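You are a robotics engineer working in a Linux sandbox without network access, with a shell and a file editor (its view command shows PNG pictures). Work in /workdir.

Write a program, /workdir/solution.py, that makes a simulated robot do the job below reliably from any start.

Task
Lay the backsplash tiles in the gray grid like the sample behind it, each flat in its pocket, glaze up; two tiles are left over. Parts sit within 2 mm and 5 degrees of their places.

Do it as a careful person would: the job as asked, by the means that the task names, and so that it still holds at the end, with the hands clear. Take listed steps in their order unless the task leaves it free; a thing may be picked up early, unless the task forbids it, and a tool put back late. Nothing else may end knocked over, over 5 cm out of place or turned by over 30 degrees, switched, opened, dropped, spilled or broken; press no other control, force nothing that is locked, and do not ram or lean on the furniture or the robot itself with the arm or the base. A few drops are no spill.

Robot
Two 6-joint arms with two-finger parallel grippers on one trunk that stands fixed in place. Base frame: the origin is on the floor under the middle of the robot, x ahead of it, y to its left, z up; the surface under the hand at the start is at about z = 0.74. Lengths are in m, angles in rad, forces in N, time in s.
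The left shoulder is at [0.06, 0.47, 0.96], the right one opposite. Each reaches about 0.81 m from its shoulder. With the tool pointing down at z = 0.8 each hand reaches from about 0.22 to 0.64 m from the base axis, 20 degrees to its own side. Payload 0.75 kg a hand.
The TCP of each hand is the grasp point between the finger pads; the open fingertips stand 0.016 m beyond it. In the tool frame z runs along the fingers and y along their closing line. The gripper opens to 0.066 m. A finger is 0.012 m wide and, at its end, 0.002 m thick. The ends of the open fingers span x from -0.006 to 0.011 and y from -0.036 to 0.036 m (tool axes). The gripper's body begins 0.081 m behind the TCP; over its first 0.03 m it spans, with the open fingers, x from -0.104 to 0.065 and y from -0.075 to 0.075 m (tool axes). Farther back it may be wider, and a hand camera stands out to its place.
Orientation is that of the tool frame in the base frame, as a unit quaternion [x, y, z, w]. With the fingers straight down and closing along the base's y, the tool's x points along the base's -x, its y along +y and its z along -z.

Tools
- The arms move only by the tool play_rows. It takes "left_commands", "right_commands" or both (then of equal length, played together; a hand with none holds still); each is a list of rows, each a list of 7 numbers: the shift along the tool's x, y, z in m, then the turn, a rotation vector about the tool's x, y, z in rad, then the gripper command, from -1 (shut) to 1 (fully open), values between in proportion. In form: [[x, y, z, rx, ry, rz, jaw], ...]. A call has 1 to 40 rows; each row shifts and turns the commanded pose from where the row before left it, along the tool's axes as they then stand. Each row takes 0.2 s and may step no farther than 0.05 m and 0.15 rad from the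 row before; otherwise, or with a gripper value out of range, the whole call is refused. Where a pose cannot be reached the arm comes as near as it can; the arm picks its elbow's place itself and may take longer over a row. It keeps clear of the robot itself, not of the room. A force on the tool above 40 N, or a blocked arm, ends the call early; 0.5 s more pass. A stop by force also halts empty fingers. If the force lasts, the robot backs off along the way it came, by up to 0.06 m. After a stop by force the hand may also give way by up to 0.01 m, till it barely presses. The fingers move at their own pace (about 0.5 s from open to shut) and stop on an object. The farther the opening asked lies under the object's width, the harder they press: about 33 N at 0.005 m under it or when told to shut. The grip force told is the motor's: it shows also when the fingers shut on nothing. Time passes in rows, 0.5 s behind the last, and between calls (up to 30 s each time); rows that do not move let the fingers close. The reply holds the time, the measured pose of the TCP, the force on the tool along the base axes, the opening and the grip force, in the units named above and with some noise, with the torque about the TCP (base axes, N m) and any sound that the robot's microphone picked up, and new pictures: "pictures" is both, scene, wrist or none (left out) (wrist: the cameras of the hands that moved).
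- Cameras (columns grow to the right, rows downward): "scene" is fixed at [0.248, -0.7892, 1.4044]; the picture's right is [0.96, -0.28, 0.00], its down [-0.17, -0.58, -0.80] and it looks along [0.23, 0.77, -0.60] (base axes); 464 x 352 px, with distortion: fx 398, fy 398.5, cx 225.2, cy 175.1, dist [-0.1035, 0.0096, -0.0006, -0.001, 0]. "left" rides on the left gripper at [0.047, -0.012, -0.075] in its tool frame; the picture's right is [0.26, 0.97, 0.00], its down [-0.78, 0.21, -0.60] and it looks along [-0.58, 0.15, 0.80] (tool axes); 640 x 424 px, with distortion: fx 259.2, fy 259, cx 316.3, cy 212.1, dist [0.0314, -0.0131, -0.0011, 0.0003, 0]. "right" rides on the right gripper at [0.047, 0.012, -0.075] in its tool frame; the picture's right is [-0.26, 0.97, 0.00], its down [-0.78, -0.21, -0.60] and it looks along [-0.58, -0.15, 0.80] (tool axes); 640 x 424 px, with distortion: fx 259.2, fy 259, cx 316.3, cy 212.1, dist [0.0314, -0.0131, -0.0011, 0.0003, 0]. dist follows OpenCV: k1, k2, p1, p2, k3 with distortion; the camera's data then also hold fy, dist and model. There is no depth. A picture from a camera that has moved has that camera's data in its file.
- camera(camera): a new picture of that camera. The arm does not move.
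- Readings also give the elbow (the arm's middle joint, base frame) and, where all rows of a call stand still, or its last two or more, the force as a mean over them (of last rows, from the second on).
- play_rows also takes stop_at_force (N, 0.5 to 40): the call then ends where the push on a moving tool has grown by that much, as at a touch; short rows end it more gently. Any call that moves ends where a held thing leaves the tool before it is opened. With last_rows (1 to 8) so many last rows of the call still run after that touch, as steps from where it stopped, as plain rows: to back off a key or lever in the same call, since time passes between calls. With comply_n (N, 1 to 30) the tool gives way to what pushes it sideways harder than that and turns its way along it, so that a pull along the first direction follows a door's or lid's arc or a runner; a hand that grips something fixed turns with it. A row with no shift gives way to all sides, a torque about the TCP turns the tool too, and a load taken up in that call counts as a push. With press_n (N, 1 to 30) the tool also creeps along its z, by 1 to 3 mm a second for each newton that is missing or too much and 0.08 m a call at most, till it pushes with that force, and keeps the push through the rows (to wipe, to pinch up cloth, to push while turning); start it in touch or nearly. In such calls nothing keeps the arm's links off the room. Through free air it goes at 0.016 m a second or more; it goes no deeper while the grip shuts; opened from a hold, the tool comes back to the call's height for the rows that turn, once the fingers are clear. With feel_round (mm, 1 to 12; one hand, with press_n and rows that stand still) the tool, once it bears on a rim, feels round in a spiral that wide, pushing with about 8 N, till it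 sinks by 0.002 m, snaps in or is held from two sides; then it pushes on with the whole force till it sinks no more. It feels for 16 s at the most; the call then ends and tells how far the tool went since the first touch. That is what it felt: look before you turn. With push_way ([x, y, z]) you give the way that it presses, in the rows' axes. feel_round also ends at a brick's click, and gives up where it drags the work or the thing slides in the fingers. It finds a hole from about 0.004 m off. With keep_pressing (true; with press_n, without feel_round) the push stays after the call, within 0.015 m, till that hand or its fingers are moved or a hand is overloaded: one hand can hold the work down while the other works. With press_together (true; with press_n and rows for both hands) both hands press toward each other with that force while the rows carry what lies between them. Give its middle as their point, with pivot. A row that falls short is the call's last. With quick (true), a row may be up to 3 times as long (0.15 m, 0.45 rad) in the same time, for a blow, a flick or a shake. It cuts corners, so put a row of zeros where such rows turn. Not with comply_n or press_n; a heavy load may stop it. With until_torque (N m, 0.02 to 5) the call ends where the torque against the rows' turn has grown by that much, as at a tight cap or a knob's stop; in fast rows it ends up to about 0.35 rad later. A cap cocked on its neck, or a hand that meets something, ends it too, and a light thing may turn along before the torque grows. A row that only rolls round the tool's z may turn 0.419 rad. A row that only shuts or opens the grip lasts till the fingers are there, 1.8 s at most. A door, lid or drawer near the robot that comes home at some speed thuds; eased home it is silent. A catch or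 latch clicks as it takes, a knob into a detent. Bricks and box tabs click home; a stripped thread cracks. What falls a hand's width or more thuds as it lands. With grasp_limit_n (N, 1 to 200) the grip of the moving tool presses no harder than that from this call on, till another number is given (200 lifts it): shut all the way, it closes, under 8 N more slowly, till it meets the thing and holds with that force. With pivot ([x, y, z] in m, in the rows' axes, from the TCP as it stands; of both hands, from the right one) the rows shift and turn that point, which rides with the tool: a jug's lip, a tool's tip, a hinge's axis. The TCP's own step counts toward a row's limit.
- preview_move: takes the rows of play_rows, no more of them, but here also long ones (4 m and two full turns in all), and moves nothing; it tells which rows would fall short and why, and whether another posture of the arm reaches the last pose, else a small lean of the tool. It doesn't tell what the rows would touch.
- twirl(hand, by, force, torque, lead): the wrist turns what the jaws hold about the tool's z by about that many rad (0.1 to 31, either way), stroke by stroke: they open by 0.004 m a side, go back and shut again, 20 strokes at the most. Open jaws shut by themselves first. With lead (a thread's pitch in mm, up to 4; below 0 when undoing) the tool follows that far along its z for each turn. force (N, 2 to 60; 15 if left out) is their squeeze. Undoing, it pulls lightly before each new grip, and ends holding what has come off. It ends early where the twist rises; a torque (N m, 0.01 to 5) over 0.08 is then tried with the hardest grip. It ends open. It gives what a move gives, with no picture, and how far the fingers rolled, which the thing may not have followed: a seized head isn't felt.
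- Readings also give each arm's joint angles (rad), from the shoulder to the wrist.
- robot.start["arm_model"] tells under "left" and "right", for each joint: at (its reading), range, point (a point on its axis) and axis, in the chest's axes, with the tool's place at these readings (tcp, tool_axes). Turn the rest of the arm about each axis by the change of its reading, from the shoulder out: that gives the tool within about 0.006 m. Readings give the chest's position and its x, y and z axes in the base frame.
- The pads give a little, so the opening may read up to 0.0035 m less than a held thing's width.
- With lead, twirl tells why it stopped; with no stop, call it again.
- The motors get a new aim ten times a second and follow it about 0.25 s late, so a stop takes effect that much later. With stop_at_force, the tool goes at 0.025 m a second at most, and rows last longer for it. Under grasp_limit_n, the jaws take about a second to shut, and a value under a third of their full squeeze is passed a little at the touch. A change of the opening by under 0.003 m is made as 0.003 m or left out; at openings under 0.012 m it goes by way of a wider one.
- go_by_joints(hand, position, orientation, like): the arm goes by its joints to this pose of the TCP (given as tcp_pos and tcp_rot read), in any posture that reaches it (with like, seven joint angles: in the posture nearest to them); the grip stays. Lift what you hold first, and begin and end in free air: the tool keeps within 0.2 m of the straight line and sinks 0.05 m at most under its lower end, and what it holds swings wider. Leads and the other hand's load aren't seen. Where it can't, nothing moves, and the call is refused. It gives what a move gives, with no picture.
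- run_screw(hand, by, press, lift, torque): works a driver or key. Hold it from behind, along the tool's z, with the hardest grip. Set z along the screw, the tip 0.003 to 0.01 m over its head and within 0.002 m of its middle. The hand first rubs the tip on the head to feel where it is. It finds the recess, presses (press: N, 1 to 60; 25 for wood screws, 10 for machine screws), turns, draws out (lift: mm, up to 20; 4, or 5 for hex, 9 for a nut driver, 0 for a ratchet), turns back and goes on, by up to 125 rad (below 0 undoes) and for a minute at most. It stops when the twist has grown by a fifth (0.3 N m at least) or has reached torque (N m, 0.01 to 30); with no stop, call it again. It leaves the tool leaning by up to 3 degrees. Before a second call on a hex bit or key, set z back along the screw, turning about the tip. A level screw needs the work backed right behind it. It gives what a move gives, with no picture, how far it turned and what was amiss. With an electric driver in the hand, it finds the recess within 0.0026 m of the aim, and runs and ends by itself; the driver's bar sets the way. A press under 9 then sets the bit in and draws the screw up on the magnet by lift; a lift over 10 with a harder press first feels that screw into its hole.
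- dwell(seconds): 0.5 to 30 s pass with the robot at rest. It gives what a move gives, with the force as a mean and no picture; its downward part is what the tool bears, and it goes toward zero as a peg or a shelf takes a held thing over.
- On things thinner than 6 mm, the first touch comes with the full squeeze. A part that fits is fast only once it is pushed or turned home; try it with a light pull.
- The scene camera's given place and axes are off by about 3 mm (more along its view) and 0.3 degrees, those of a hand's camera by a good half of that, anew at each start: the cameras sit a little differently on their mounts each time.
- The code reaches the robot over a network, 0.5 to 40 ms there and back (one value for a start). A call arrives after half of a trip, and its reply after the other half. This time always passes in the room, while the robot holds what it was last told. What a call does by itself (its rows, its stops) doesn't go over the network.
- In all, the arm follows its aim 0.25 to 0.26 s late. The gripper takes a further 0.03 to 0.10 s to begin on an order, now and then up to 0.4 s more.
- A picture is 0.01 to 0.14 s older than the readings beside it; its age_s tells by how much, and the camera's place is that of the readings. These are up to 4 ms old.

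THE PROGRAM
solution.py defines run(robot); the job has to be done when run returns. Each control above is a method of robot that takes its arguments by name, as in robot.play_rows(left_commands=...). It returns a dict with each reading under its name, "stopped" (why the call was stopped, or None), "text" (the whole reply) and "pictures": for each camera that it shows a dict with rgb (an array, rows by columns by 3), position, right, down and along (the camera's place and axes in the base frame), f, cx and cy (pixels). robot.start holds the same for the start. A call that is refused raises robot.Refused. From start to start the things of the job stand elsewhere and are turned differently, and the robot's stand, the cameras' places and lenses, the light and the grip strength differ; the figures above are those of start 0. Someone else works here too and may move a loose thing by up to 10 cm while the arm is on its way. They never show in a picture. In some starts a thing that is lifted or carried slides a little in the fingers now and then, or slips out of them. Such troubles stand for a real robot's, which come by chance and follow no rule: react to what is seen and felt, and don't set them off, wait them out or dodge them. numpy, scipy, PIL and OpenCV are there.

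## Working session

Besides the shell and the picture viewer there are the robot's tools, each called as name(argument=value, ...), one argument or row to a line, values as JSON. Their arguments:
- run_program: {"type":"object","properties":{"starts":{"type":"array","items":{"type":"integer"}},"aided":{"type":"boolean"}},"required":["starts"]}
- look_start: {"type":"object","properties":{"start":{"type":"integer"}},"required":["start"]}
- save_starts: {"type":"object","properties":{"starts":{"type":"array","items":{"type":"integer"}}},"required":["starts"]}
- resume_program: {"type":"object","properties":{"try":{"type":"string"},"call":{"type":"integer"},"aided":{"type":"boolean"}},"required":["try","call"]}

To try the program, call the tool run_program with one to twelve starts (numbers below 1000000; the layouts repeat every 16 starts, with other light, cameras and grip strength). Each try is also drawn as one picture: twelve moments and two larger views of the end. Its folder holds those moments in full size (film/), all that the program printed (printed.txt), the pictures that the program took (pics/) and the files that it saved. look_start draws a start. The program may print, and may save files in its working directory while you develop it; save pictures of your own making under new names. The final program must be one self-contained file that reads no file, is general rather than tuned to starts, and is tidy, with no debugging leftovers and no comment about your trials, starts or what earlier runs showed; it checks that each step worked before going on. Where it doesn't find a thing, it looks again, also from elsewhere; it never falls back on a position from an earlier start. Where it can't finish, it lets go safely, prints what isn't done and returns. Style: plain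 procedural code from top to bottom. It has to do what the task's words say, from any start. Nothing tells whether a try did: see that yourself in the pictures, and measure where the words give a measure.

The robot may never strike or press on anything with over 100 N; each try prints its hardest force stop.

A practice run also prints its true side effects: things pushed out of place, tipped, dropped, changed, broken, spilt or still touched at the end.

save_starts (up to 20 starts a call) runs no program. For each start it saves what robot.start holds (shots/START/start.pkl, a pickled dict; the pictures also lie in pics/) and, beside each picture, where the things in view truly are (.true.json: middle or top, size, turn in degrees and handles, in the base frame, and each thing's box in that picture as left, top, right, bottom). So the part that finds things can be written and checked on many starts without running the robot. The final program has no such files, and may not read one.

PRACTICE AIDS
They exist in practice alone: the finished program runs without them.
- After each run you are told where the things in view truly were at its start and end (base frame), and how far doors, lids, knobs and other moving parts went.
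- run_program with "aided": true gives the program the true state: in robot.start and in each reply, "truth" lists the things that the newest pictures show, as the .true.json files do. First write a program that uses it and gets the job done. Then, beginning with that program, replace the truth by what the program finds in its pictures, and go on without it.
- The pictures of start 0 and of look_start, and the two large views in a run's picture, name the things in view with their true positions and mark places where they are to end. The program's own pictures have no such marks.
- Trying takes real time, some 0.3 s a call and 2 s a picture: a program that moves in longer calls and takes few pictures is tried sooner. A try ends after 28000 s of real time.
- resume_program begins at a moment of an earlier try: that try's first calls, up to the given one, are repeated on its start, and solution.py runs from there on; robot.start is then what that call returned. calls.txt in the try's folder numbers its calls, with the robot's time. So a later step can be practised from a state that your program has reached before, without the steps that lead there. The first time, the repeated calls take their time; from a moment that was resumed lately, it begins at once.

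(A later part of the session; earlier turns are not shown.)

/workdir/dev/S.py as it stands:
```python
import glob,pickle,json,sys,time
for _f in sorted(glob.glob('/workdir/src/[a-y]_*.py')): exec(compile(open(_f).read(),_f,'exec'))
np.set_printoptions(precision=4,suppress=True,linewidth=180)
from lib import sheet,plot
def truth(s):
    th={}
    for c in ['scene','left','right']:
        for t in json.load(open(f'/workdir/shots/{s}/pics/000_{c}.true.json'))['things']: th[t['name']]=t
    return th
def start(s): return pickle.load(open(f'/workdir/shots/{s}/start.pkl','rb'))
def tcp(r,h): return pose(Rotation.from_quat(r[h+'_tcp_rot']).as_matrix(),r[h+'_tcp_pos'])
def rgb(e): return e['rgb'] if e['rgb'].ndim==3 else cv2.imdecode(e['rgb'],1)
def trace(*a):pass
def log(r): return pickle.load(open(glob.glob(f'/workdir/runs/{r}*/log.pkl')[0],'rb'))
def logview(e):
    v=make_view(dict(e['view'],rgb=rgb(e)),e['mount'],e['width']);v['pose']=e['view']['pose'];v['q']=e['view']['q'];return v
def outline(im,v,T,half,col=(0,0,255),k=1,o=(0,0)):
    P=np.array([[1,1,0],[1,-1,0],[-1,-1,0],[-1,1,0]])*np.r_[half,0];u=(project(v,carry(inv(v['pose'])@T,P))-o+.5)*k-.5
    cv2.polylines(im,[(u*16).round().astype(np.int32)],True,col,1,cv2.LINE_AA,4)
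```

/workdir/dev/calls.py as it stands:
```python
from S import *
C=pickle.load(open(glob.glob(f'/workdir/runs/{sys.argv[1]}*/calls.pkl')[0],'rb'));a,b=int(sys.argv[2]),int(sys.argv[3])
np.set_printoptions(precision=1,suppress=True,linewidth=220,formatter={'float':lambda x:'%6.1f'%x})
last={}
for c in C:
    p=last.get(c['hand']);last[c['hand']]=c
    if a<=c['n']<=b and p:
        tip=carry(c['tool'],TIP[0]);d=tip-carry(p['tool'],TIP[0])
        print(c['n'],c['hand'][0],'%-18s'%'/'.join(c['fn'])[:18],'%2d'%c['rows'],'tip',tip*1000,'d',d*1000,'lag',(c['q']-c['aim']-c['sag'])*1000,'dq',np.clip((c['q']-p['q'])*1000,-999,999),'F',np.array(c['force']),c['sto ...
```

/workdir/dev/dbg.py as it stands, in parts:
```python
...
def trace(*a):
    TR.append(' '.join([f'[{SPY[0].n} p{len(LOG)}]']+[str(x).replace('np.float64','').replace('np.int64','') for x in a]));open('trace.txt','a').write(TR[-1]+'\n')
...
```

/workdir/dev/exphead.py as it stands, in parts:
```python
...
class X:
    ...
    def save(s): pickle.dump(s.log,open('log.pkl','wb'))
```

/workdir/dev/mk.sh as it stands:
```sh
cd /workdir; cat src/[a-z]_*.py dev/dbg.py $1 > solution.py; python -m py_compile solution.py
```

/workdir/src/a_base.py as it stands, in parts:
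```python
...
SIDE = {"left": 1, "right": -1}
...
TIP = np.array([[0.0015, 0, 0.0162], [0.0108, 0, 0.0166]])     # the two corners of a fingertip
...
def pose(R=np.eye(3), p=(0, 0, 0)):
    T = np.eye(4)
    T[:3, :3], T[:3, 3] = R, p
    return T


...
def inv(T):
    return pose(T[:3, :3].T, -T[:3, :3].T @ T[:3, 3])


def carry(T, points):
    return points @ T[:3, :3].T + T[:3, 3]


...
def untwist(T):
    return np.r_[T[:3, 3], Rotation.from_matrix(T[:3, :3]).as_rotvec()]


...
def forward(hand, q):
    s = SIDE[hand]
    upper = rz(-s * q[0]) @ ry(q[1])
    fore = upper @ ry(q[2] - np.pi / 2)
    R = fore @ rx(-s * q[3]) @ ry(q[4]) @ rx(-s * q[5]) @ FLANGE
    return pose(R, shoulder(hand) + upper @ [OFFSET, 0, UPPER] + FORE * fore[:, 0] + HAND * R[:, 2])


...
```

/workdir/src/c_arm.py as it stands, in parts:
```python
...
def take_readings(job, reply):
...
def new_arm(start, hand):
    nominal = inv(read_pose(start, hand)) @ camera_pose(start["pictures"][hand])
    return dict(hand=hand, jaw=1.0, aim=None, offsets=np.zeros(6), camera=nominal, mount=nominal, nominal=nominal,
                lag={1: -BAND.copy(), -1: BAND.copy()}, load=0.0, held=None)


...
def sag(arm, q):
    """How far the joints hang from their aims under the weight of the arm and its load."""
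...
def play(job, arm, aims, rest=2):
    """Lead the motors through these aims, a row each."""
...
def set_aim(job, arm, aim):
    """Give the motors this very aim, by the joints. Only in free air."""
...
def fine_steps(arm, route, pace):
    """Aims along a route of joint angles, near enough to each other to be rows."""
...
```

```bash
cd /workdir/dev; python calls.py 016_start7 272 319 | cut -c1-186 | sed 's/  */ /g'; grep "over\|blocked\|landed" ../runs/016_start7/trace.txt | awk -F'[p\\]]' '$2>=50 && $2<=57' | sed 's/\[.*TRUE//'
```

```text
272 r follow/lay 3 tip [ 484.3 -14.3 771.8] d [ 0.1 -0.2 5.3] lag [ 0.3 8.0 6.4 0.1 -5.5 2.0] dq [ -0.8 -11.9 6.3 1.1 3.0 -10.0] F [ 10.4 
274 r settle/lay 2 tip [ 482.9 -15.2 769.1] d [ -1.5 -0.9 -2.6] lag [ 0.3 -16.6 1.0 -3.2 1.6 3.8] dq [ 0.2 4.3 -0.4 0.8 4.7 -2.8] F [ -4.7 
275 r settle/lay 2 tip [ 483.9 -15.5 770.2] d [ 1.1 -0.3 1.1] lag [ -0.2 -1.6 -0.9 -0.8 1.0 -1.9] dq [ -0.3 -0.9 -2.3 -3.8 0.8 -1.7] F [ 5.0 
276 r settle/lay 2 tip [ 481.8 -16.4 767.4] d [ -2.1 -0.8 -2.9] lag [ -0.0 -14.3 1.4 -3.0 6.7 -3.5] dq [ -0.1 4.7 -0.0 4.2 6.0 1.8] F [ -8.7 
277 r settle/lay 2 tip [ 484.0 -14.9 769.3] d [ 2.2 1.4 2.0] lag [ 0.3 17.1 -4.8 -3.6 5.3 1.4] dq [ 0.2 0.1 -6.2 -2.5 -4.6 1.0] F [ 4.0 
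278 r settle/lay 2 tip [ 483.7 -14.7 769.5] d [ -0.3 0.2 0.2] lag [ 0.1 2.5 -3.9 -3.3 3.2 0.7] dq [ 0.0 2.4 -5.3 1.3 5.2 0.8] F [ 4.9 
279 r sink/lay 3 tip [ 483.1 -15.5 766.6] d [ -0.5 -0.8 -2.9] lag [ 0.0 -18.1 3.8 -1.7 0.2 0.6] dq [ -0.1 3.5 2.4 -0.6 -1.9 0.6] F [ -8.4 
280 r sink/lay 2 tip [ 483.6 -14.7 766.3] d [ 0.5 0.7 -0.3] lag [ -0.4 -17.3 -6.5 1.4 3.9 -1.9] dq [ -0.5 4.7 -7.8 2.5 1.8 -2.0] F [ -7.7 
281 r sink/lay 2 tip [ 483.7 -14.7 766.3] d [ 0.1 0.0 -0.0] lag [ -0.6 -19.6 -0.6 0.9 3.5 -0.9] dq [ -0.8 1.2 -2.0 2.0 1.4 -1.0] F [ -8.8 
282 r follow/lay 3 tip [ 483.3 -16.6 766.5] d [ -0.4 -1.9 0.2] lag [ -0.5 17.4 -1.9 -2.7 2.5 0.7] dq [ 1.0 -11.6 21.2 -8.1 -9.3 2.1] F [ 0.8 
283 r settle/lay 2 tip [ 483.8 -13.9 769.7] d [ 0.5 2.7 3.2] lag [ -0.5 18.1 -5.1 1.2 4.7 3.4] dq [ -0.6 -0.9 -6.5 10.2 -0.8 -2.6] F [ 2.6 
284 r settle/lay 2 tip [ 482.8 -15.2 768.3] d [ -1.0 -1.3 -1.4] lag [ 0.6 -0.9 8.3 1.3 -2.8 0.1] dq [ 0.5 -1.6 6.9 -2.9 0.1 0.5] F [ -1.1 
286 r settle/lay 2 tip [ 483.1 -14.7 769.1] d [ 0.3 0.5 0.8] lag [ 0.8 -2.0 5.0 -0.0 2.5 -4.9] dq [ 0.2 0.1 -2.7 0.2 0.5 0.6] F [ -3.6 
287 r settle/lay 2 tip [ 485.1 -14.3 769.9] d [ 2.0 0.4 0.7] lag [ -0.4 1.3 -2.4 0.8 0.8 -1.4] dq [ -0.5 0.7 -3.8 -3.4 -4.0 4.6] F [ 4.6 
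288 r settle/lay 2 tip [ 484.6 -14.3 772.5] d [ -0.5 -0.0 2.7] lag [ 0.0 -2.2 -2.1 -1.2 2.6 5.2] dq [ -0.1 -2.8 -3.5 1.2 8.8 -1.2] F [ -5.4 
289 r settle/lay 2 tip [ 483.1 -15.4 767.1] d [ -1.5 -1.1 -5.4] lag [ 1.0 -9.0 -7.2 -2.9 9.5 6.3] dq [ 0.9 12.8 -8.6 -2.5 7.6 0.7] F [ -8.4 
290 r settle/lay 2 tip [ 484.5 -15.4 767.7] d [ 1.4 0.1 0.6] lag [ -0.9 18.7 1.0 -0.7 -0.0 -0.9] dq [ -1.0 -0.7 -0.4 -1.2 -3.6 3.2] F [ 3.4 
291 r settle/lay 2 tip [ 485.7 -13.8 773.9] d [ 1.2 1.6 6.2] lag [ 0.4 3.9 -22.5 -5.3 16.6 6.3] dq [ 0.3 1.6 -23.9 -0.7 18.6 -2.6] F [ -0.6 
292 r settle/lay 2 tip [ 486.3 -13.0 772.9] d [ 0.5 0.8 -1.0] lag [ 0.3 -19.6 2.2 -3.7 -4.9 -4.0] dq [ 0.2 1.5 0.9 0.9 -6.6 1.7] F [ -0.5 
293 r settle/lay 2 tip [ 483.9 -14.5 766.5] d [ -2.4 -1.5 -6.4] lag [ -0.3 -3.4 -15.3 0.8 9.2 -5.0] dq [ -0.4 18.5 -16.7 2.3 17.3 -0.1] F [ 3.7 
294 r settle/lay 2 tip [ 485.4 -13.5 772.3] d [ 1.5 1.0 5.8] lag [ 0.7 12.0 1.6 -0.6 -0.8 0.3] dq [ 0.6 -9.6 0.2 -3.4 -0.4 8.3] F [ 3.2 
295 r settle/lay 2 tip [ 486.0 -12.8 773.3] d [ 0.6 0.8 1.0] lag [ -0.0 -15.4 -4.4 -0.1 -1.3 1.7] dq [ -0.1 1.4 -5.8 1.0 1.3 -6.8] F [ 1.1 
296 r sink/lay 2 tip [ 485.3 -13.7 769.2] d [ -0.7 -0.9 -4.1] lag [ 0.2 -17.7 3.0 -2.2 -0.6 2.8] dq [ 0.1 5.8 1.6 -0.8 -1.7 1.9] F [ -5.4 
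297 r sink/lay 2 tip [ 484.5 -14.1 766.6] d [ -0.8 -0.5 -2.6] lag [ -0.1 -21.2 1.8 0.2 1.1 -0.2] dq [ -0.2 4.1 0.4 1.6 -0.0 -1.2] F [ -5.6 
298 r sink/lay 2 tip [ 484.5 -14.1 766.6] d [ 0.0 0.0 0.0] lag [ 0.1 -21.1 1.4 -1.4 1.1 0.9] dq [ 0.0 0.0 0.0 0.0 0.0 0.0] F [ -5.2 
299 r follow/lay 3 tip [ 484.1 -14.9 768.8] d [ -0.4 -0.8 2.3] lag [ -0.6 16.6 -8.3 0.0 2.0 3.5] dq [ -0.4 -29.6 53.0 2.4 -34.8 -6.0] F [ 10.7 
301 r settle/lay 2 tip [ 483.8 -15.2 769.1] d [ -0.3 -0.3 0.3] lag [ -0.2 7.4 -12.5 -3.8 11.8 1.9] dq [ 0.4 5.6 -13.0 -2.1 13.1 2.4] F [ -3.5 
302 r sink/lay 3 tip [ 483.4 -14.9 766.7] d [ -0.4 0.2 -2.4] lag [ 0.4 -5.2 -17.4 -1.2 14.9 0.6] dq [ 0.3 13.3 -18.8 0.4 11.8 -0.3] F [ -7.5 
303 r sink/lay 2 tip [ 483.4 -14.9 766.6] d [ -0.0 -0.0 -0.1] lag [ 0.1 -16.6 1.4 -1.5 2.9 0.9] dq [ 0.0 0.1 0.0 0.0 -0.2 -0.1] F [ -7.4 
304 r sink/lay 2 tip [ 483.6 -14.6 766.6] d [ 0.2 0.3 0.0] lag [ 0.2 -20.4 2.0 -1.1 0.7 0.5] dq [ 0.1 -0.2 0.6 0.5 -2.4 -0.4] F [ -8.5 
305 r follow/lay 3 tip [ 483.2 -14.5 768.5] d [ -0.4 0.1 1.9] lag [ 0.6 22.3 -17.9 -1.7 9.5 2.8] dq [ -0.5 -16.4 27.6 5.0 -18.3 -4.5] F [ 7.2 
307 r settle/lay 2 tip [ 484.4 -14.9 768.7] d [ 1.2 -0.4 0.2] lag [ -0.4 4.0 -5.2 0.1 5.5 -6.4] dq [ -0.5 -0.1 -0.9 -3.7 -1.6 0.3] F [ 2.4 
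308 r settle/lay 2 tip [ 484.2 -15.0 768.9] d [ -0.2 -0.1 0.2] lag [ 0.3 -1.4 5.7 -4.5 -0.4 -6.1] dq [ 0.1 -2.5 4.3 0.0 -2.2 2.5] F [ -5.1 
309 r settle/lay 2 tip [ 485.1 -14.1 770.3] d [ 0.9 0.9 1.4] lag [ -0.0 2.4 -5.6 -4.4 2.6 -5.8] dq [ -0.1 1.3 -7.0 0.4 1.6 0.7] F [ 4.9 
310 r settle/lay 2 tip [ 483.9 -14.2 768.7] d [ -1.3 -0.0 -1.6] lag [ 1.0 -13.8 4.3 -3.3 -3.4 -4.4] dq [ 0.9 1.2 2.9 1.3 -0.3 2.8] F [ -8.2 
311 r settle/lay 2 tip [ 484.3 -14.6 768.6] d [ 0.4 -0.4 -0.1] lag [ -0.2 0.8 1.8 1.5 -3.8 -0.6] dq [ -0.3 -0.2 0.4 -2.0 -0.5 0.1] F [ 5.8 
312 r settle/lay 2 tip [ 484.2 -14.6 768.6] d [ -0.1 -0.0 0.0] lag [ 0.2 0.4 2.5 -1.2 -5.8 -0.0] dq [ 0.1 -0.6 1.1 0.0 -0.6 -0.1] F [ 7.4 
313 r settle/lay 2 tip [ 484.2 -14.6 768.6] d [ 0.0 -0.0 0.0] lag [ 0.1 1.0 1.4 1.3 -6.7 -0.0] dq [ 0.0 0.0 0.0 0.0 0.0 0.0] F [ 5.9 
314 r settle/lay 2 tip [ 483.4 -15.9 770.3] d [ -0.8 -1.3 1.7] lag [ -0.2 0.2 -3.7 -0.7 6.1 -1.2] dq [ -0.3 -0.8 -5.1 -2.2 14.2 -1.2] F [ -5.3 
315 r settle/lay 2 tip [ 483.8 -15.0 770.2] d [ 0.5 0.9 -0.1] lag [ -0.3 -14.3 -0.5 -3.0 4.5 -6.3] dq [ -0.4 1.5 -1.9 3.0 -3.2 -0.2] F [ -4.4 
316 r sink/lay 2 tip [ 482.6 -16.1 765.7] d [ -1.3 -1.0 -4.5] lag [ 0.1 -10.8 -3.3 -1.4 6.0 2.1] dq [ -0.0 9.6 -4.7 0.2 5.0 2.8] F [ -9.9 
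317 r sink/lay 2 tip [ 482.9 -15.9 765.6] d [ 0.3 0.1 -0.1] lag [ -0.2 -16.4 2.9 -1.0 -1.8 -1.7] dq [ -0.3 -0.5 1.5 0.5 -2.9 -1.0] F [ 2.7 
318 r sink/lay 2 tip [ 483.0 -15.8 765.5] d [ 0.1 0.1 -0.1] lag [ -0.0 -19.4 4.0 -0.9 -2.0 -4.5] dq [ -0.1 -1.0 2.6 0.7 -3.0 -3.8] F [ 0.3 
319 r relax/let_go 1 tip [ 483.3 -15.8 767.2] d [ 0.3 0.0 1.7] lag [ -0.2 -0.1 -2.7 -2.0 5.9 0.4] dq [ -0.3 -0.9 -4.1 -0.4 4.8 1.1] F [ -6.1 
', array([-1.6,  0.9,  7. ]), (0.0), 1)
', array([-2.5,  2. ,  4. ]), (0.0), 1)
', array([-1.6,  0.9,  7. ]), (0.0), 1)
', array([-1.6,  0.9,  4. ]), (0.0), 1)
', array([-3.2,  4.1, 11. ]), (0.0), 1)
', array([-2.5,  2. ,  4. ]), (0.0), 0)
', array([-1.6,  0.9,  6. ]), (0.0), 1)
', array([-1.6,  0.9,  4. ]), (0.0), 0)
', array([-1.5,  1.9,  8. ]), (0.0), 1)
', array([-0.6,  0.7,  3. ]), (0.0), 0)
```

```bash
cd /workdir/dev; cat > t19.py <<'E'
from S import *
np.set_printoptions(precision=1,suppress=True,linewidth=220)
R=[]
for f in glob.glob('/workdir/runs/016*/calls.pkl'):
    C=pickle.load(open(f,'rb'));last={}
    for c in C:
        p=last.get(c['hand']);last[c['hand']]=c
        if p and c['fn'][0]=='settle' and c['n']-p['n']==1:
            lag=(c['q']-c['aim']-c['sag'])*1000;dq=(c['q']-p['q'])*1000;da=(c['aim']-p['aim'])*1000
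            u=untwist(inv(forward(c['hand'],p['aim']))@forward(c['hand'],c['aim']))
            R.append([c['q'][2],c['q'][1],c['q'][4],*lag,*dq,*da,np.linalg.norm(u[:3])*1000,np.linalg.norm(u[3:])*1000,carry(c['tool'],TIP[0])[2]*1000,c['fn'][1]=='take'])
R=np.array(R);print(len(R));np.save('/tmp/R.npy',R)
for a,b in((0,.7),(.7,.85),(.85,1),(1,1.2),(1.2,1.5),(1.5,3)):
    m=(R[:,0]>=a)&(R[:,0]<b)
    for s in(1,-1):
        k=m&(s*R[:,11]>2.5);print(a,b,s,m.sum(),k.sum(),'lag3',np.percentile(R[k,5],[2,10,50,90,98]))
m=(R[:,5]*np.sign(R[:,11])>9)&(abs(R[:,11])>2.5)
for r in R[m][:40]:print(r[:3].round(2).tolist(),'lag',r[[4,5,7]],'dq',r[[10,11,13]],'da',r[[16,17,19]],r[21:])
E
python t19.py
```

```text
1125
0 0.7 1 244 79 lag3 [-15.8  -0.2   7.   16.1  22.8]
0 0.7 -1 244 89 lag3 [-27.3 -15.3  -5.4  -1.4  19.3]
0.7 0.85 1 265 79 lag3 [-18.4  -1.9   4.5  11.3  17.8]
0.7 0.85 -1 265 65 lag3 [-13.8 -11.6  -5.2  -1.9  25.1]
0.85 1 1 155 34 lag3 [-11.9  -6.8   2.1   7.2   8.2]
0.85 1 -1 155 41 lag3 [-19.6 -10.1  -6.   -2.5   0.9]
1 1.2 1 212 33 lag3 [-14.7  -1.7   2.4   5.3   6.9]
1 1.2 -1 212 38 lag3 [-11.2  -6.9  -3.8  -1.    9. ]
1.2 1.5 1 162 7 lag3 [-5.1 -4.1  1.8  3.6  4.5]
1.2 1.5 -1 162 8 lag3 [-9.4 -8.1 -4.2 -2.5 -1. ]
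1.5 3 1 87 5 lag3 [0.1 1.  2.9 3.8 3.8]
1.5 3 -1 87 4 lag3 [-3.1 -2.8 -1.8 -1.4 -1.3]
[1.38, 0.81, 0.64] lag [19.8 -9.8 10.7] dq [ 0.5 -9.5 -6.1] da [-30.6  -5.5 -11.8] [ 22.4  47.4 750.2   1. ]
[0.67, 1.18, 0.76] lag [-2.2 12.3 -9.3] dq [-0.2 12.  -8.7] da [-19.5  12.   -7.8] [  9.8  15.6 762.1   0. ]
[0.69, 1.16, 0.75] lag [-0.5 22.6 -5.5] dq [-18.7  22.3  -5.6] da [-20.4  12.   -9.4] [ 10.8  19.5 766.9   0. ]
[0.69, 1.17, 0.74] lag [-26.2  18.9 -11.9] dq [ -1.8  16.6 -22.7] da [ -9.6  40.4 -30.5] [  6.5   4.4 762.4   0. ]
[0.6, 1.2, 0.82] lag [ 7.3 14.4 -8.6] dq [-8.8 10.1 10. ] da [-28.7  -8.6  18.2] [ 21.7  18.  765.4   0. ]
[0.6, 1.21, 0.81] lag [-10.2  14.4  -9.2] dq [ -2.8  10.2 -18.6] da [ -0.2   0.3 -11.5] [  2.3  14.4 764.5   0. ]
[0.61, 1.2, 0.82] lag [ 7.5 11.4 -5.9] dq [-5.2  7.1  3.4] da [-22.8  10.2   0.1] [ 12.1  13.9 764.7   0. ]
[0.62, 1.2, 0.8] lag [-11.2  13.1  -7.6] dq [ -3.3   8.9 -13.2] da [ 15.4   7.1 -11.5] [ 12.7  11.8 764.9   0. ]
[0.64, 1.19, 0.79] lag [ 3.7 17.3 -7.2] dq [-10.6  13.1 -11.2] da [-1.2 -0.7 -1.3] [  1.4   4.  766.1   0. ]
[0.65, 1.19, 0.78] lag [-8.  13.9 -6.7] dq [ 0.5  9.7 -8.4] da [12.2 13.1 -8.9] [ 13.3  16.2 762.8   0. ]
[0.62, 1.2, 0.8] lag [-8.5 11.4 -7.6] dq [ -2.1   7.2 -16.9] da [20.1 -4.2 -0.2] [ 12.5  15.2 765.1   0. ]
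[0.74, 1.14, 0.77] lag [-4.8 13.4 -7.2] dq [ -2.9  11.8 -17.6] da [ 14.9   2.3 -11.6] [ 10.5   8.6 762.7   0. ]
[0.78, 1.12, 0.73] lag [-31.   34.  -27.7] dq [ -5.6  32.4 -28.8] da [33.4  5.4 -2.2] [ 25.7  38.2 763.3   0. ]
[0.79, 1.11, 0.72] lag [ -8.7  14.9 -10.6] dq [ -3.3  13.3 -16.6] da [-25.5  32.4 -33.6] [  8.6  27.2 762.3   0. ]
[0.83, 1.03, 0.9] lag [ 1.8 -9.4 13.4] dq [ 0.2 -8.2 16.9] da [-16.1   0.7   2.7] [ 10.2  12.6 779.    0. ]
[0.74, 1.1, 0.93] lag [-22.1  10.8 -11. ] dq [ -3.2  13.  -14.2] da [-1.4  9.8 -1.2] [  3.2   7.1 768.    0. ]
[0.73, 1.1, 0.93] lag [-13.4 -10.2   7.9] dq [ 7.5 -8.  10.7] da [0.8 1.7 0.2] [  1.2   3.2 764.6   0. ]
[0.76, 1.09, 0.92] lag [-3.9 12.6 -5.5] dq [ -3.5  14.8 -15.6] da [14.6  5.4 -7.5] [ 11.3  14.3 766.4   0. ]
[0.77, 1.08, 0.9] lag [-3.9 11.8 -7.2] dq [ -3.3  14.  -13.5] da [14.9  1.  -2. ] [ 10.2  14.1 767.2   0. ]
[0.8, 1.07, 0.87] lag [ -6.4  21.3 -23.9] dq [ -5.   23.5 -24.7] da [12.2  9.4 -7.1] [ 11.6  17.1 765.3   0. ]
[0.78, 1.08, 0.89] lag [-5.1 11.5 -8.9] dq [ -1.7  11.6 -11.5] da [ 2.4 -5.   0.7] [  1.2   6.1 765.4   0. ]
[0.61, 1.15, 1.4] lag [ -0.1 -26.3  20.8] dq [  1.4 -28.3  14.3] da [-14.   -1.7  -6.1] [ 10.   21.8 773.2   0. ]
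[0.64, 1.15, 1.39] lag [-21.3  11.8  -5.8] dq [-2.4 10.8  8. ] da [19.8 -8.2 14.2] [ 10.2  25.8 765.8   0. ]
[0.62, 1.15, 1.4] lag [ 15.5 -19.4  15.5] dq [ -2.7 -20.5  21. ] da [-17.3   4.8   3.6] [  9.3  15.7 769.5   0. ]
[0.66, 1.14, 1.37] lag [-6.3 11.9 -2.2] dq [ -5.2  10.8 -10.3] da [19.5 -6.5  1.7] [  9.6  14.5 764.6   0. ]
[0.61, 1.17, 1.4] lag [-10.1 -12.5   5. ] dq [ 15.7 -13.6   8.4] da [ 22.6 -13.4   7. ] [  9.7  18.7 764.6   0. ]
[0.6, 1.17, 1.41] lag [ 18.3 -10.9   5.8] dq [  0.8 -11.9   8.5] da [-27.7 -13.6   7.7] [ 21.5  32.  767.6   0. ]
[0.62, 1.16, 1.39] lag [-24.2  23.  -17.9] dq [ -5.7  21.9 -16.8] da [ 36.9 -12.    7. ] [ 19.   32.5 764.7   0. ]
[0.68, 1.14, 0.85] lag [ 1.1  9.7 -1.9] dq [-1.5 27.8  7.8] da [-14.5  16.    8.5] [  6.5  14.8 768.4   0. ]
[0.68, 1.14, 0.84] lag [ -0.2  27.6 -14.5] dq [-2.7  5.1 -6.7] da [ 1.  -5.7  3. ] [  1.6   3.4 771.2   0. ]
[0.66, 1.15, 0.84] lag [-24.2  11.3  -1.2] dq [ 0.9  6.5 -8.8] da [ -1.6  15.3 -11.1] [  3.5   5.  771.3   0. ]
[0.67, 1.16, 0.83] lag [-23.9  11.4   0.9] dq [ 2.2  6.6 -4. ] da [ 2.8 -0.5 -1.3] [  1.7   6.1 766.1   0. ]
[0.68, 1.16, 0.82] lag [-4.4 21.3 -9.3] dq [ -2.5  16.5 -15. ] da [-19.7  -2.    0.3] [ 14.9  21.7 762.7   0. ]
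[0.69, 1.14, 0.81] lag [ 6.  11.6 -5.3] dq [-14.5   6.8  -7.6] da [-24.9  16.5 -11.6] [ 12.1  20.3 771.2   0. ]
[0.7, 1.15, 0.81] lag [-25.1  15.9  -5.3] dq [ 4.7 11.1 -4.4] da [35.9  6.8 -4.4] [ 27.8  37.1 763.9   0. ]
[0.7, 1.15, 0.79] lag [-22.2  11.3  -6. ] dq [  2.7   6.5 -14.1] da [18.4 -4.7  0.9] [ 11.3  16.4 762.9   0. ]
[0.68, 1.16, 0.81] lag [-10.8 -12.8  17.2] dq [ 14.6 -17.6  11.3] da [36.3 -0.5 -5.2] [ 24.8  32.5 762.    0. ]
[0.66, 1.16, 0.83] lag [ 18.7 -22.8  22.2] dq [  2.  -27.6  17.8] da [-27.5 -17.7  12.7] [ 25.6  32.5 769.8   0. ]
[0.6, 1.19, 0.88] lag [ 17.  -12.4   8.8] dq [ -0.4 -15.2  14.8] da [-19.    4.   -0.2] [ 11.9  15.2 769.    0. ]
[0.59, 1.18, 1.44] lag [ -8.7 -12.8   7.5] dq [ 12.9 -14.1  19.4] da [ 6.6 -2.6 14.7] [  4.4  22.7 763.4   0. ]
```

```bash
cd /workdir; cat > dev/x.py <<'E'
def _run(robot):
    job = dict(robot=robot, arms={hand: new_arm(robot.start, hand) for hand in SIDE})
    take_readings(job, robot.start)
    arm=job['arms']['right'];rng=np.random.default_rng(0)
    q0=np.array([0.6,1.02,0.7,0.1,0.95,0.3]);print(forward('right',q0)[:3,3])
    set_aim(job,arm,q0);out=[]
    for mode in ('rows','joints','rows3','joints','rows'):
        set_aim(job,arm,q0);t0=time.time();c0=job['reply']['clock']
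        for i in range(40):
            aim=q0+rng.uniform(-1,1,6)*np.array([8,20,12,6,10,6])/1000;p=arm['q'].copy();a=arm['aim'].copy()
            if mode=='joints':set_aim(job,arm,aim)
            else:play(job,arm,fine_steps(arm,[arm['aim'],aim],0.03),rest=1 if mode=='rows' else 4)
            out.append((mode,aim,arm['q'].copy(),sag(arm,arm['q']),p,a))
        print(mode,time.time()-t0,job['reply']['clock']-c0)
    print(job['reply']['text'])
    pickle.dump(out,open('out.pkl','wb'))
E
sh dev/mk.sh dev/x.py
```

```text
(no output)
```

run_program(
  starts=[7],
  aided=true,
)

```text
start 7: the program ran to its end; ended at 198 s after 206 calls; force stops 0; side effects: none; picture: runs/017_start7/film.png
truly, at the start (base frame, m): laying grid middle [0.543, -0.007, 0.748], turned -82.0 degrees; large cream tile middle [0.397, -0.185, 0.746], turned 19.0 degrees; short brown tile middle [0.389, 0.297, 0.746], turned 21.0 degrees; square teal tile middle [0.416, 0.157, 0.746], turned -94.0 degrees; short black tile middle [0.553, -0.279, 0.746], turned -100.0 degrees; square white tile middle [0.582, 0.17, 0.746], turned -8.0 degrees; short white tile middle [0.427, -0.303, 0.746], turned -24.0 degrees; square black tile middle [0.553, -0.188, 0.746], turned -71.0 degrees; short teal tile middle [0.493, 0.184, 0.746], turned -4.0 degrees; small yellow tile middle [0.586, 0.236, 0.746], turned -98.0 degrees; long brown tile middle [0.622, -0.331, 0.746], turned -57.0 degrees; small teal tile middle [0.481, -0.167, 0.746], turned -96.0 degrees; small cream tile middle [0.599, 0.341, 0.746], turned -90.0 degrees; small white tile middle [0.64, 0.275, 0.746], turned -90.0 degrees
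truly, at the end (base frame, m): laying grid middle [0.543, -0.007, 0.748], turned -82.0 degrees; large cream tile middle [0.397, -0.185, 0.746], turned 19.0 degrees; short brown tile middle [0.389, 0.297, 0.746], turned 21.0 degrees; square teal tile middle [0.416, 0.157, 0.746], turned -94.0 degrees; square white tile middle [0.582, 0.17, 0.746], turned -8.0 degrees; short white tile middle [0.427, -0.303, 0.746], turned -24.0 degrees; square black tile middle [0.553, -0.188, 0.746], turned -71.0 degrees; short teal tile middle [0.493, 0.184, 0.746], turned -4.0 degrees; small yellow tile middle [0.586, 0.236, 0.746], turned -98.0 degrees; long brown tile middle [0.622, -0.331, 0.746], turned -57.0 degrees; small teal tile middle [0.481, -0.167, 0.746], turned -96.0 degrees; small cream tile middle [0.599, 0.341, 0.746], turned -90.0 degrees; mosaic sample middle [0.772, -0.085, 0.817], turned -121.0 degrees; square brown tile middle [0.665, 0.19, 0.746], turned -90.0 degrees; small white tile middle [0.64, 0.275, 0.746], turned -90.0 degrees; scrap tray middle [0.52, -0.46, 0.751], turned -90.0 degrees
[ 0.61 -0.08  0.84]
rows 10.741589784622192 36.900000000000006
joints 8.658405303955078 29.300000000000004
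rows3 15.009154319763184 60.69999999999999
joints 8.995150327682495 29.299999999999983
rows 12.475427150726318 36.79999999999998
clock: 198.2
left_tcp_pos: [0.3508, 0.2278, 1.0702]
left_tcp_rot: [0.003, 1.0, 0.007, -0.008]
left_wrist_force: [-0.4, -0.3, -0.2]
left_torque: [0.01, 0.0, 0.01]
left_grip_width: 0.0661
left_gripper_force: 0.0
left_joint angles: [0.695, 0.079, 0.0, 1.44, 0.0, 1.644, 0.688]
left_elbow: [0.124, 0.4171, 1.254]
right_tcp_pos: [0.6014, -0.0796, 0.821]
right_tcp_rot: [-0.13, 0.968, 0.131, 0.173]
right_wrist_force: [10.6, 6.9, -1.4]
right_torque: [-0.02, 0.09, 0.04]
right_grip_width: 0.0661
right_gripper_force: 0.1
right_joint angles: [0.602, 1.047, 0.0, 0.716, 0.093, 0.951, 0.297]
right_elbow: [0.299, -0.3058, 1.0591]
right joints allow a turn about the tool's z of: [2.618, -3.316]
chest position: [-0.0, 0.0001, 0.9598]
chest axes: [[1.0, 0.0, 0.0], [0.0, 1.0, 0.0], [0.0, 0.0, 1.0]]
calls 206 pics 0 real 58 cpu 1
```

```bash
cd /workdir/dev; cat > t20.py <<'E'
from S import *
np.set_printoptions(precision=1,suppress=True,linewidth=220)
O=pickle.load(open(glob.glob('/workdir/runs/017*/out.pkl')[0],'rb'))
for b in range(5):
    o=O[40*b:40*b+40];aim,q,sg,p,a=[np.array([x[i] for x in o]) for i in range(1,6)]
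    lag=(q-aim-sg)*1000;dq=(q-p)*1000;print(o[0][0])
    for j in range(6):
        print('  j',j,*['%+d n %2d mean %5.1f sd %4.1f |'%(s,(s*dq[:,j]>1.5).sum(),lag[s*dq[:,j]>1.5,j].mean(),lag[s*dq[:,j]>1.5,j].std()) for s in(1,-1)])
E
python t20.py 2>/dev/null
```

```text
rows
  j 0 +1 n  7 mean  -4.0 sd  1.4 | -1 n  7 mean   3.7 sd  1.6 |
  j 1 +1 n 11 mean  -6.8 sd 11.1 | -1 n  5 mean   4.7 sd 12.4 |
  j 2 +1 n 17 mean  -0.0 sd  8.9 | -1 n 17 mean   2.8 sd  6.6 |
  j 3 +1 n 15 mean   0.5 sd  2.3 | -1 n 12 mean  -0.9 sd  3.4 |
  j 4 +1 n 19 mean   3.1 sd  5.0 | -1 n 14 mean  -0.8 sd  6.0 |
  j 5 +1 n 11 mean   1.3 sd  2.5 | -1 n  9 mean   1.1 sd  3.6 |
joints
  j 0 +1 n  4 mean  -4.7 sd  0.6 | -1 n  7 mean   3.7 sd  0.7 |
  j 1 +1 n  6 mean -10.0 sd  4.2 | -1 n  8 mean   4.5 sd  8.7 |
  j 2 +1 n 13 mean  -0.4 sd  6.2 | -1 n 18 mean  -0.7 sd  5.9 |
  j 3 +1 n 13 mean   0.5 sd  2.9 | -1 n 12 mean  -0.7 sd  2.1 |
  j 4 +1 n 16 mean   3.1 sd  4.9 | -1 n 16 mean   2.6 sd  5.8 |
  j 5 +1 n 13 mean  -0.7 sd  3.7 | -1 n  9 mean  -0.6 sd  2.5 |
rows3
  j 0 +1 n  8 mean  -3.2 sd  1.1 | -1 n  7 mean   3.5 sd  1.0 |
  j 1 +1 n 11 mean  -1.5 sd 10.1 | -1 n 12 mean   1.8 sd  9.1 |
  j 2 +1 n 18 mean   1.4 sd  5.9 | -1 n 16 mean  -0.8 sd  5.8 |
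  j 3 +1 n 13 mean  -1.3 sd  2.9 | -1 n 13 mean  -2.0 sd  2.3 |
  j 4 +1 n 20 mean   3.3 sd  6.0 | -1 n 16 mean   0.3 sd  4.3 |
  j 5 +1 n 14 mean   2.7 sd  3.6 | -1 n 13 mean   1.6 sd  3.1 |
joints
  j 0 +1 n  7 mean  -3.8 sd  1.1 | -1 n  9 mean   3.3 sd  1.8 |
  j 1 +1 n  6 mean  -6.4 sd  9.4 | -1 n  8 mean   4.6 sd 12.3 |
  j 2 +1 n 16 mean   0.1 sd  5.6 | -1 n 18 mean   0.1 sd  5.9 |
  j 3 +1 n 12 mean   1.7 sd  1.9 | -1 n 16 mean  -0.4 sd  3.4 |
  j 4 +1 n 19 mean   5.4 sd  5.2 | -1 n 14 mean  -2.4 sd  4.5 |
  j 5 +1 n  8 mean   1.1 sd  3.3 | -1 n  9 mean  -1.8 sd  2.6 |
rows
  j 0 +1 n  7 mean  -3.5 sd  0.9 | -1 n  6 mean   1.8 sd  2.4 |
  j 1 +1 n  6 mean  -9.8 sd 11.0 | -1 n  3 mean  11.7 sd  2.8 |
  j 2 +1 n 19 mean  -1.0 sd  4.7 | -1 n 10 mean   0.4 sd  6.0 |
  j 3 +1 n 10 mean  -0.0 sd  1.3 | -1 n 16 mean  -1.1 sd  2.4 |
  j 4 +1 n 17 mean   3.3 sd  5.8 | -1 n 16 mean   0.3 sd  3.8 |
  j 5 +1 n 15 mean   1.0 sd  3.0 | -1 n 12 mean  -0.3 sd  3.8 |
```

```bash
cd /workdir; sed -i "s/out.append((mode,aim,arm\['q'\].copy(),sag(arm,arm\['q'\]),p,a))/out.append((mode,aim,arm['q'].copy(),sag(arm,arm['q']),p,a,np.delete(job['reply']['right_joint angles'],2),job['reply']['right_tcp_pos'],job['reply']['right_tcp_rot']))/; s/    print(job\['reply'\]\['text'\])//" dev/x.py; sh dev/mk.sh dev/x.py
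```

```text
(no output)
```

run_program(
  starts=[7],
  aided=true,
)

```text
start 7: the program ran to its end; ended at 199 s after 206 calls; force stops 0; side effects: none; picture: runs/018_start7/film.png
truly, at the start (base frame, m): laying grid middle [0.543, -0.007, 0.748], turned -82.0 degrees; large cream tile middle [0.397, -0.185, 0.746], turned 19.0 degrees; short brown tile middle [0.389, 0.297, 0.746], turned 21.0 degrees; square teal tile middle [0.416, 0.157, 0.746], turned -94.0 degrees; short black tile middle [0.553, -0.279, 0.746], turned -100.0 degrees; square white tile middle [0.582, 0.17, 0.746], turned -8.0 degrees; short white tile middle [0.427, -0.303, 0.746], turned -24.0 degrees; square black tile middle [0.553, -0.188, 0.746], turned -71.0 degrees; short teal tile middle [0.493, 0.184, 0.746], turned -4.0 degrees; small yellow tile middle [0.586, 0.236, 0.746], turned -98.0 degrees; long brown tile middle [0.622, -0.331, 0.746], turned -57.0 degrees; small teal tile middle [0.481, -0.167, 0.746], turned -96.0 degrees; small cream tile middle [0.599, 0.341, 0.746], turned -90.0 degrees; small white tile middle [0.64, 0.275, 0.746], turned -90.0 degrees
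truly, at the end (base frame, m): laying grid middle [0.543, -0.007, 0.748], turned -82.0 degrees; large cream tile middle [0.397, -0.185, 0.746], turned 19.0 degrees; short brown tile middle [0.389, 0.297, 0.746], turned 21.0 degrees; square teal tile middle [0.416, 0.157, 0.746], turned -94.0 degrees; square white tile middle [0.582, 0.17, 0.746], turned -8.0 degrees; short white tile middle [0.427, -0.303, 0.746], turned -24.0 degrees; square black tile middle [0.553, -0.188, 0.746], turned -71.0 degrees; short teal tile middle [0.493, 0.184, 0.746], turned -4.0 degrees; small yellow tile middle [0.586, 0.236, 0.746], turned -98.0 degrees; long brown tile middle [0.622, -0.331, 0.746], turned -57.0 degrees; small teal tile middle [0.481, -0.167, 0.746], turned -96.0 degrees; small cream tile middle [0.599, 0.341, 0.746], turned -90.0 degrees; mosaic sample middle [0.772, -0.085, 0.817], turned -121.0 degrees; square brown tile middle [0.665, 0.19, 0.746], turned -90.0 degrees; small white tile middle [0.64, 0.275, 0.746], turned -90.0 degrees; scrap tray middle [0.52, -0.46, 0.751], turned -90.0 degrees
[ 0.61 -0.08  0.84]
rows 13.455360889434814 37.0
joints 11.827363014221191 29.400000000000006
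rows3 22.527217864990234 60.70000000000002
joints 13.705822706222534 29.30000000000001
rows 16.29080629348755 37.20000000000002
calls 206 pics 0 real 80 cpu 1
```

```bash
cd /workdir/dev; cat > t20.py <<'E'
from S import *
np.set_printoptions(precision=1,suppress=True,linewidth=220)
O=pickle.load(open(glob.glob('/workdir/runs/018*/out.pkl')[0],'rb'));print(O[3][6:])
for b in range(5):
    o=O[40*b:40*b+40];aim,q,sg,p,a,jr,pos,rot=[np.array([x[i] for x in o]) for i in range(1,9)]
    d=(q-jr)*1000;print(o[0][0],'ik-joints mean',d.mean(0),'sd',d.std(0))
    u=np.array([untwist(inv(forward('right',j))@pose(Rotation.from_quat(r).as_matrix(),pp)) for j,pp,r in zip(jr,pos,rot)])*1000;print('   pose diff',u.mean(0),u.std(0))
    if b>1:continue
    lag=((jr-aim-sg)*1000)[1:];dq=np.diff(jr,axis=0)*1000
    for j in range(6):
        print('  j',j,*['%+d n %2d mean %5.1f sd %4.1f |'%(s,(s*dq[:,j]>2.5).sum(),lag[s*dq[:,j]>2.5,j].mean(),lag[s*dq[:,j]>2.5,j].std()) for s in(1,-1)])
E
python t20.py 2>/dev/null
```

```text
(array([0.6, 1. , 0.7, 0.1, 1. , 0.3]), [0.6062, -0.077, 0.8323], [-0.127, 0.965, 0.137, 0.182])
rows ik-joints mean [ 0.1 -2.4  3.5 -0.1 -1.9  0.6] sd [0.8 1.  2.2 1.2 2.  1.5]
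   pose diff [-0.   0.1 -0.5 -0.1 -0.8  0.5] [0.3 0.5 0.3 0.9 1.2 1.1]
  j 0 +1 n  3 mean  -4.8 sd  2.1 | -1 n  5 mean   3.9 sd  1.9 |
  j 1 +1 n  3 mean  -9.6 sd  1.8 | -1 n  2 mean  17.7 sd  2.7 |
  j 2 +1 n 16 mean  -5.9 sd  8.3 | -1 n 12 mean  -2.3 sd  8.6 |
  j 3 +1 n 10 mean  -0.2 sd  2.2 | -1 n 14 mean  -1.4 sd  1.9 |
  j 4 +1 n 16 mean   7.3 sd  5.2 | -1 n 15 mean   2.9 sd  5.0 |
  j 5 +1 n  4 mean  -1.5 sd  1.0 | -1 n  3 mean   1.3 sd  0.4 |
joints ik-joints mean [ 0.  -2.8  4.3 -0.1 -2.5  1. ] sd [0.6 1.2 2.1 1.4 1.7 1.6]
   pose diff [-0.   0.  -0.5 -0.2 -1.   1. ] [0.3 0.4 0.4 1.  1.1 1.1]
  j 0 +1 n  4 mean  -2.9 sd  1.3 | -1 n  5 mean   3.3 sd  1.4 |
  j 1 +1 n  1 mean -14.6 sd  0.0 | -1 n  2 mean   7.7 sd  9.1 |
  j 2 +1 n 11 mean  -6.3 sd  5.2 | -1 n 11 mean  -3.9 sd  4.2 |
  j 3 +1 n  9 mean   0.2 sd  4.1 | -1 n  8 mean  -1.5 sd  1.7 |
  j 4 +1 n 14 mean   7.6 sd  3.4 | -1 n 15 mean   1.8 sd  5.3 |
  j 5 +1 n  2 mean  -4.2 sd  0.4 | -1 n  3 mean   1.2 sd  1.1 |
rows3 ik-joints mean [-0.2 -2.2  3.7 -0.1 -2.   0.9] sd [0.8 1.3 2.3 1.2 2.2 1.4]
   pose diff [ 0.  -0.1 -0.3  0.  -0.6  1.2] [0.4 0.4 0.4 1.  1.3 1. ]
joints ik-joints mean [-0.  -2.   3.  -0.2 -1.8  1.2] sd [0.6 1.3 2.4 1.6 2.1 1.4]
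   pose diff [-0.  -0.  -0.3 -0.  -0.8  1.2] [0.3 0.4 0.4 1.3 1.3 1. ]
rows ik-joints mean [-0.  -2.3  3.4 -0.2 -1.7  1.2] sd [0.6 1.2 2.2 1.3 2.1 1.5]
   pose diff [-0.  -0.  -0.4  0.  -0.6  1.2] [0.3 0.4 0.3 1.1 1.2 1.1]
```

```bash
cd /workdir/dev; cat > t20.py <<'E'
from S import *
np.set_printoptions(precision=2,suppress=True,linewidth=220)
O=pickle.load(open(glob.glob('/workdir/runs/018*/out.pkl')[0],'rb'))
aim,q,sg,p,a,jr,pos,rot=[np.array([x[i] for x in O]) for i in range(1,9)]
lag=(q-aim-sg)*1000;da=(aim-a)*1000;e0=(aim+sg-p)*1000
for j in(2,4):
  for name,X in(('da',da),('e0',e0),('both',np.c_[da,e0]),('lag others',np.delete(lag,j,1)),('aim',(aim-aim.mean(0))*1000)):
    A=np.c_[X,np.ones(len(X))];c=np.linalg.lstsq(A,lag[:,j],rcond=None)[0];print(j,name,c,lag[:,j].std().round(1),(lag[:,j]-A@c).std().round(1))
print(np.corrcoef(lag[1:,2],lag[:-1,2])[0,1])
for i in range(1,40):print('da',da[i,[1,2,4]].round(0),'e0',e0[i,[1,2,4]].round(0),'dq',((q-p)*1000)[i,[1,2,4]].round(0),'lag',lag[i,[1,2,4]].round(0))
E
python t20.py 2>/dev/null
```

```text
2 da [ 0.02  0.08 -0.32  0.03  0.09  0.12 -0.29] 7.2 6.1
2 e0 [ 0.02  0.07 -0.38  0.    0.06  0.19 -0.06] 7.2 5.7
2 both [ 0.    0.09  0.02  0.06  0.24  0.03  0.   -0.01 -0.45 -0.01 -0.1   0.16 -0.29] 7.2 5.5
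2 lag others [-0.01 -0.07 -0.19 -0.77 -0.25  1.36] 7.2 5.4
2 aim [-0.02  0.12 -0.51 -0.07  0.12  0.08 -0.31] 7.2 6.1
4 da [ 0.03 -0.06 -0.03 -0.08 -0.27 -0.13  2.3 ] 5.8 5.4
4 e0 [ 0.01 -0.06 -0.04 -0.   -0.19 -0.15  1.89] 5.8 5.6
4 both [ 0.05 -0.06 -0.16 -0.18 -0.39 -0.09 -0.02 -0.01  0.18  0.09  0.12 -0.06  2.49] 5.8 5.3
4 lag others [ 0.01  0.03 -0.52 -0.21 -0.06  2.11] 5.8 4.4
4 aim [-0.01 -0.09  0.    0.11 -0.28 -0.08  2.29] 5.8 5.5
0.15573233341704565
da [18. 12.  0.] e0 [ 19.  17. -11.] dq [ 4.  7. -5.] lag [-15. -10.   6.]
da [-28.   4.   1.] e0 [-13.  15.  -5.] dq [ 2. -4.  9.] lag [ 15. -18.  14.]
da [ 16. -17.  -4.] e0 [  0.   1. -18.] dq [ -1.  -9. -13.] lag [ -1. -10.   5.]
da [-2. 23.  0.] e0 [-0. 33. -4.] dq [-1. 25. -2.] lag [-1. -8.  2.]
da [  0. -21.  -3.] e0 [  1. -13.  -5.] dq [ -1. -17.   8.] lag [-2. -4. 13.]
da [20. 19.  1.] e0 [ 22.  23. -12.] dq [11.  2. -1.] lag [-11. -21.  11.]
da [-22. -13.  -7.] e0 [-11.   8. -18.] dq [ -0.  -5. -11.] lag [ 10. -13.   7.]
da [20.  9. 13.] e0 [ 9. 23.  6.] dq [ 0. 11. 17.] lag [ -9. -12.  11.]
da [-27.  -8. -13.] e0 [-18.   4. -24.] dq [ -1.   1. -20.] lag [17. -3.  3.]
da [ 2. -9.  1.] e0 [-15.  -6.  -2.] dq [-0. -5.  4.] lag [15.  1.  6.]
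da [30.  7.  7.] e0 [15.  6.  1.] dq [-2.  9.  0.] lag [-17.   4.  -0.]
da [ 0.  3. -0.] e0 [17. -0.  0.] dq [ 1. -0.  3.] lag [-17.   0.   3.]
da [-20.   6.  -2.] e0 [-3.  6. -5.] dq [-0.  9. -4.] lag [3. 3. 1.]
da [11. -1. -8.] e0 [ 8. -4. -9.] dq [ 2. -4. -4.] lag [-6.  0.  6.]
da [  9. -17.  17.] e0 [ 15. -17.  12.] dq [ -1. -11.  14.] lag [-16.   7.   3.]
da [  0.  21. -10.] e0 [ 17.  14. -13.] dq [  2.  14. -15.] lag [-14.  -0.  -2.]
da [ -2. -15.  -1.] e0 [ 12. -15.   1.] dq [-1. -1.  4.] lag [-13.  14.   3.]
da [-8.  8.  6.] e0 [ 5. -6.  3.] dq [-1.  3. -5.] lag [-7.  8. -8.]
da [-9.  8.  2.] e0 [-2. -1. 10.] dq [1. 1. 7.] lag [ 3.  2. -3.]
da [ -3.   1. -12.] e0 [-6. -1. -8.] dq [ 0.  1. -7.] lag [7. 3. 1.]
da [ -8. -20.   7.] e0 [-15. -23.   5.] dq [-3. -8.  7.] lag [12. 15.  1.]
da [13.  4.  5.] e0 [  2. -11.   3.] dq [-1.  3. -6.] lag [-2. 14. -9.]
da [-8.  6.  1.] e0 [-5. -8. 10.] dq [ 1. -2.  3.] lag [ 6.  6. -6.]
da [ 22. -12.  -9.] e0 [ 16. -18.  -2.] dq [ 1. -2. -6.] lag [-15.  15.  -3.]
da [-22.   1.  -3.] e0 [ -7. -15.   0.] dq [  0. -11.   6.] lag [7. 3. 6.]
da [-10.  19.   2.] e0 [-17.  16.  -4.] dq [-3. 14. -2.] lag [14. -1.  2.]
da [34. -2. -2.] e0 [20. -1. -4.] dq [10. -6.  7.] lag [-10.  -5.  10.]
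da [-19. -10.   1.] e0 [ -8.  -5. -10.] dq [ -0.   0. -11.] lag [ 8.  6. -1.]
da [12.  8. 12.] e0 [ 4.  2. 13.] dq [-0.  0. 12.] lag [-4. -2. -2.]
da [-23. -13.  -4.] e0 [-18. -11.  -3.] dq [  1. -18.  10.] lag [19. -7. 12.]
da [ 27.  10. -10.] e0 [  7.  17. -23.] dq [ -4.  23. -27.] lag [-11.   5.  -4.]
da [-33.  10.  -4.] e0 [-22.   5.   0.] dq [ -2. -10.  11.] lag [ 20. -15.  10.]
da [ 20. -16.  13.] e0 [ 0. -1.  3.] dq [-1.  3. -1.] lag [-1.  4. -4.]
da [ 0. 15. -3.] e0 [ 2. 11.  1.] dq [-3. 14. -3.] lag [-5.  3. -4.]
da [ -9. -22.  -8.] e0 [ -3. -25.  -5.] dq [  3. -18. -11.] lag [ 6.  6. -6.]
da [ 3. 20. 17.] e0 [-3. 14. 23.] dq [-2.  6. 25.] lag [ 1. -8.  3.]
da [-16.  -1.  -8.] e0 [-17.   7. -11.] dq [-2.  3. -8.] lag [15. -5.  3.]
da [10. -4.  0.] e0 [-5.  1. -3.] dq [-1.  2.  0.] lag [4. 2. 3.]
da [ 10. -12.  -0.] e0 [  6. -14.  -3.] dq [-1. -2. -3.] lag [-7. 12.  0.]
```

```bash
cd /workdir/dev; cat > t21.py <<'E'
import re,glob,sys,numpy as np
np.set_printoptions(precision=2,suppress=True,linewidth=220)
R=[]
for f in glob.glob(f'/workdir/runs/{sys.argv[1]}*/trace.txt'):
    L=open(f).read().split('\n')
    for i,l in enumerate(L):
        if '] over ' in l:
            A=[np.array(x.split(),float) for x in re.findall(r'\[([-\d\. ]+)\]',l)[:3]]
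            n=next(x for x in L[i+1:] if re.search('] (landed|blocked)',x));B=np.array(re.findall(r'\[([-\d\. ]+)\]',n)[0].split(),float)
            sl=A[1];pred=A[0][:2]-(A[0][2]-B[2])*sl
            R.append([A[2][2],'landed' in n,*(B[:2]-pred),*sl,B[2],int(l.split('over ')[1].split()[1]),*(A[0][:2]-(A[0][2]+3.5)*sl),*B[:2]])
R=np.array(R)
for a,b in((0,.7),(.7,.85),(.85,1),(1,1.2),(1.2,1.5),(1.5,3)):
    m=(R[:,0]>=a)&(R[:,0]<b);u=R[m,4:6]/np.linalg.norm(R[m,4:6],axis=1,keepdims=True);rad=(R[m,2:4]*u).sum(1);tan=R[m,2]*u[:,1]-R[m,3]*u[:,0];ok=R[m,1]>0
    print(a,b,m.sum(),'landed',R[m,1].mean().round(2),'slope',np.linalg.norm(R[m,4:6],axis=1).mean().round(2),'radial drift ok',rad[ok].mean().round(2),rad[ok].std().round(2),'blocked',rad[~ok].round(1),'tan',tan.std().round(2))
E
python t21.py 016 2>/dev/null
```

```text
0 0.7 32 landed 0.47 slope 0.3 radial drift ok -0.33 0.42 blocked [-1.2 -0.8  0.7  0.3 -1.5 -0.7  0.1 -1.  -1.4 -1.4 -0.6 -1.8 -1.1 -0.  -1.  -0.9 -2.5] tan 0.48
0.7 0.85 38 landed 0.63 slope 0.29 radial drift ok -0.21 0.73 blocked [-0.6 -0.9 -0.9 -0.4 -0.6 -0.8 -0.1 -0.2 -0.8 -1.1 -2.3 -1.8  0.6  0.1] tan 0.38
0.85 1 20 landed 0.7 slope 0.31 radial drift ok -0.41 0.86 blocked [-2.  -1.6 -1.3 -1.4 -1.7 -1.7] tan 0.55
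1 1.2 32 landed 0.88 slope 0.32 radial drift ok -0.24 0.54 blocked [ 0.4 -2.2 -1.1 -0.8] tan 0.31
1.2 1.5 26 landed 0.81 slope 0.33 radial drift ok -0.48 0.49 blocked [-1.3 -1.7 -1.8 -2.3 -1.4] tan 0.33
1.5 3 6 landed 0.83 slope 0.36 radial drift ok -0.21 0.71 blocked [-1.6] tan 0.35
```

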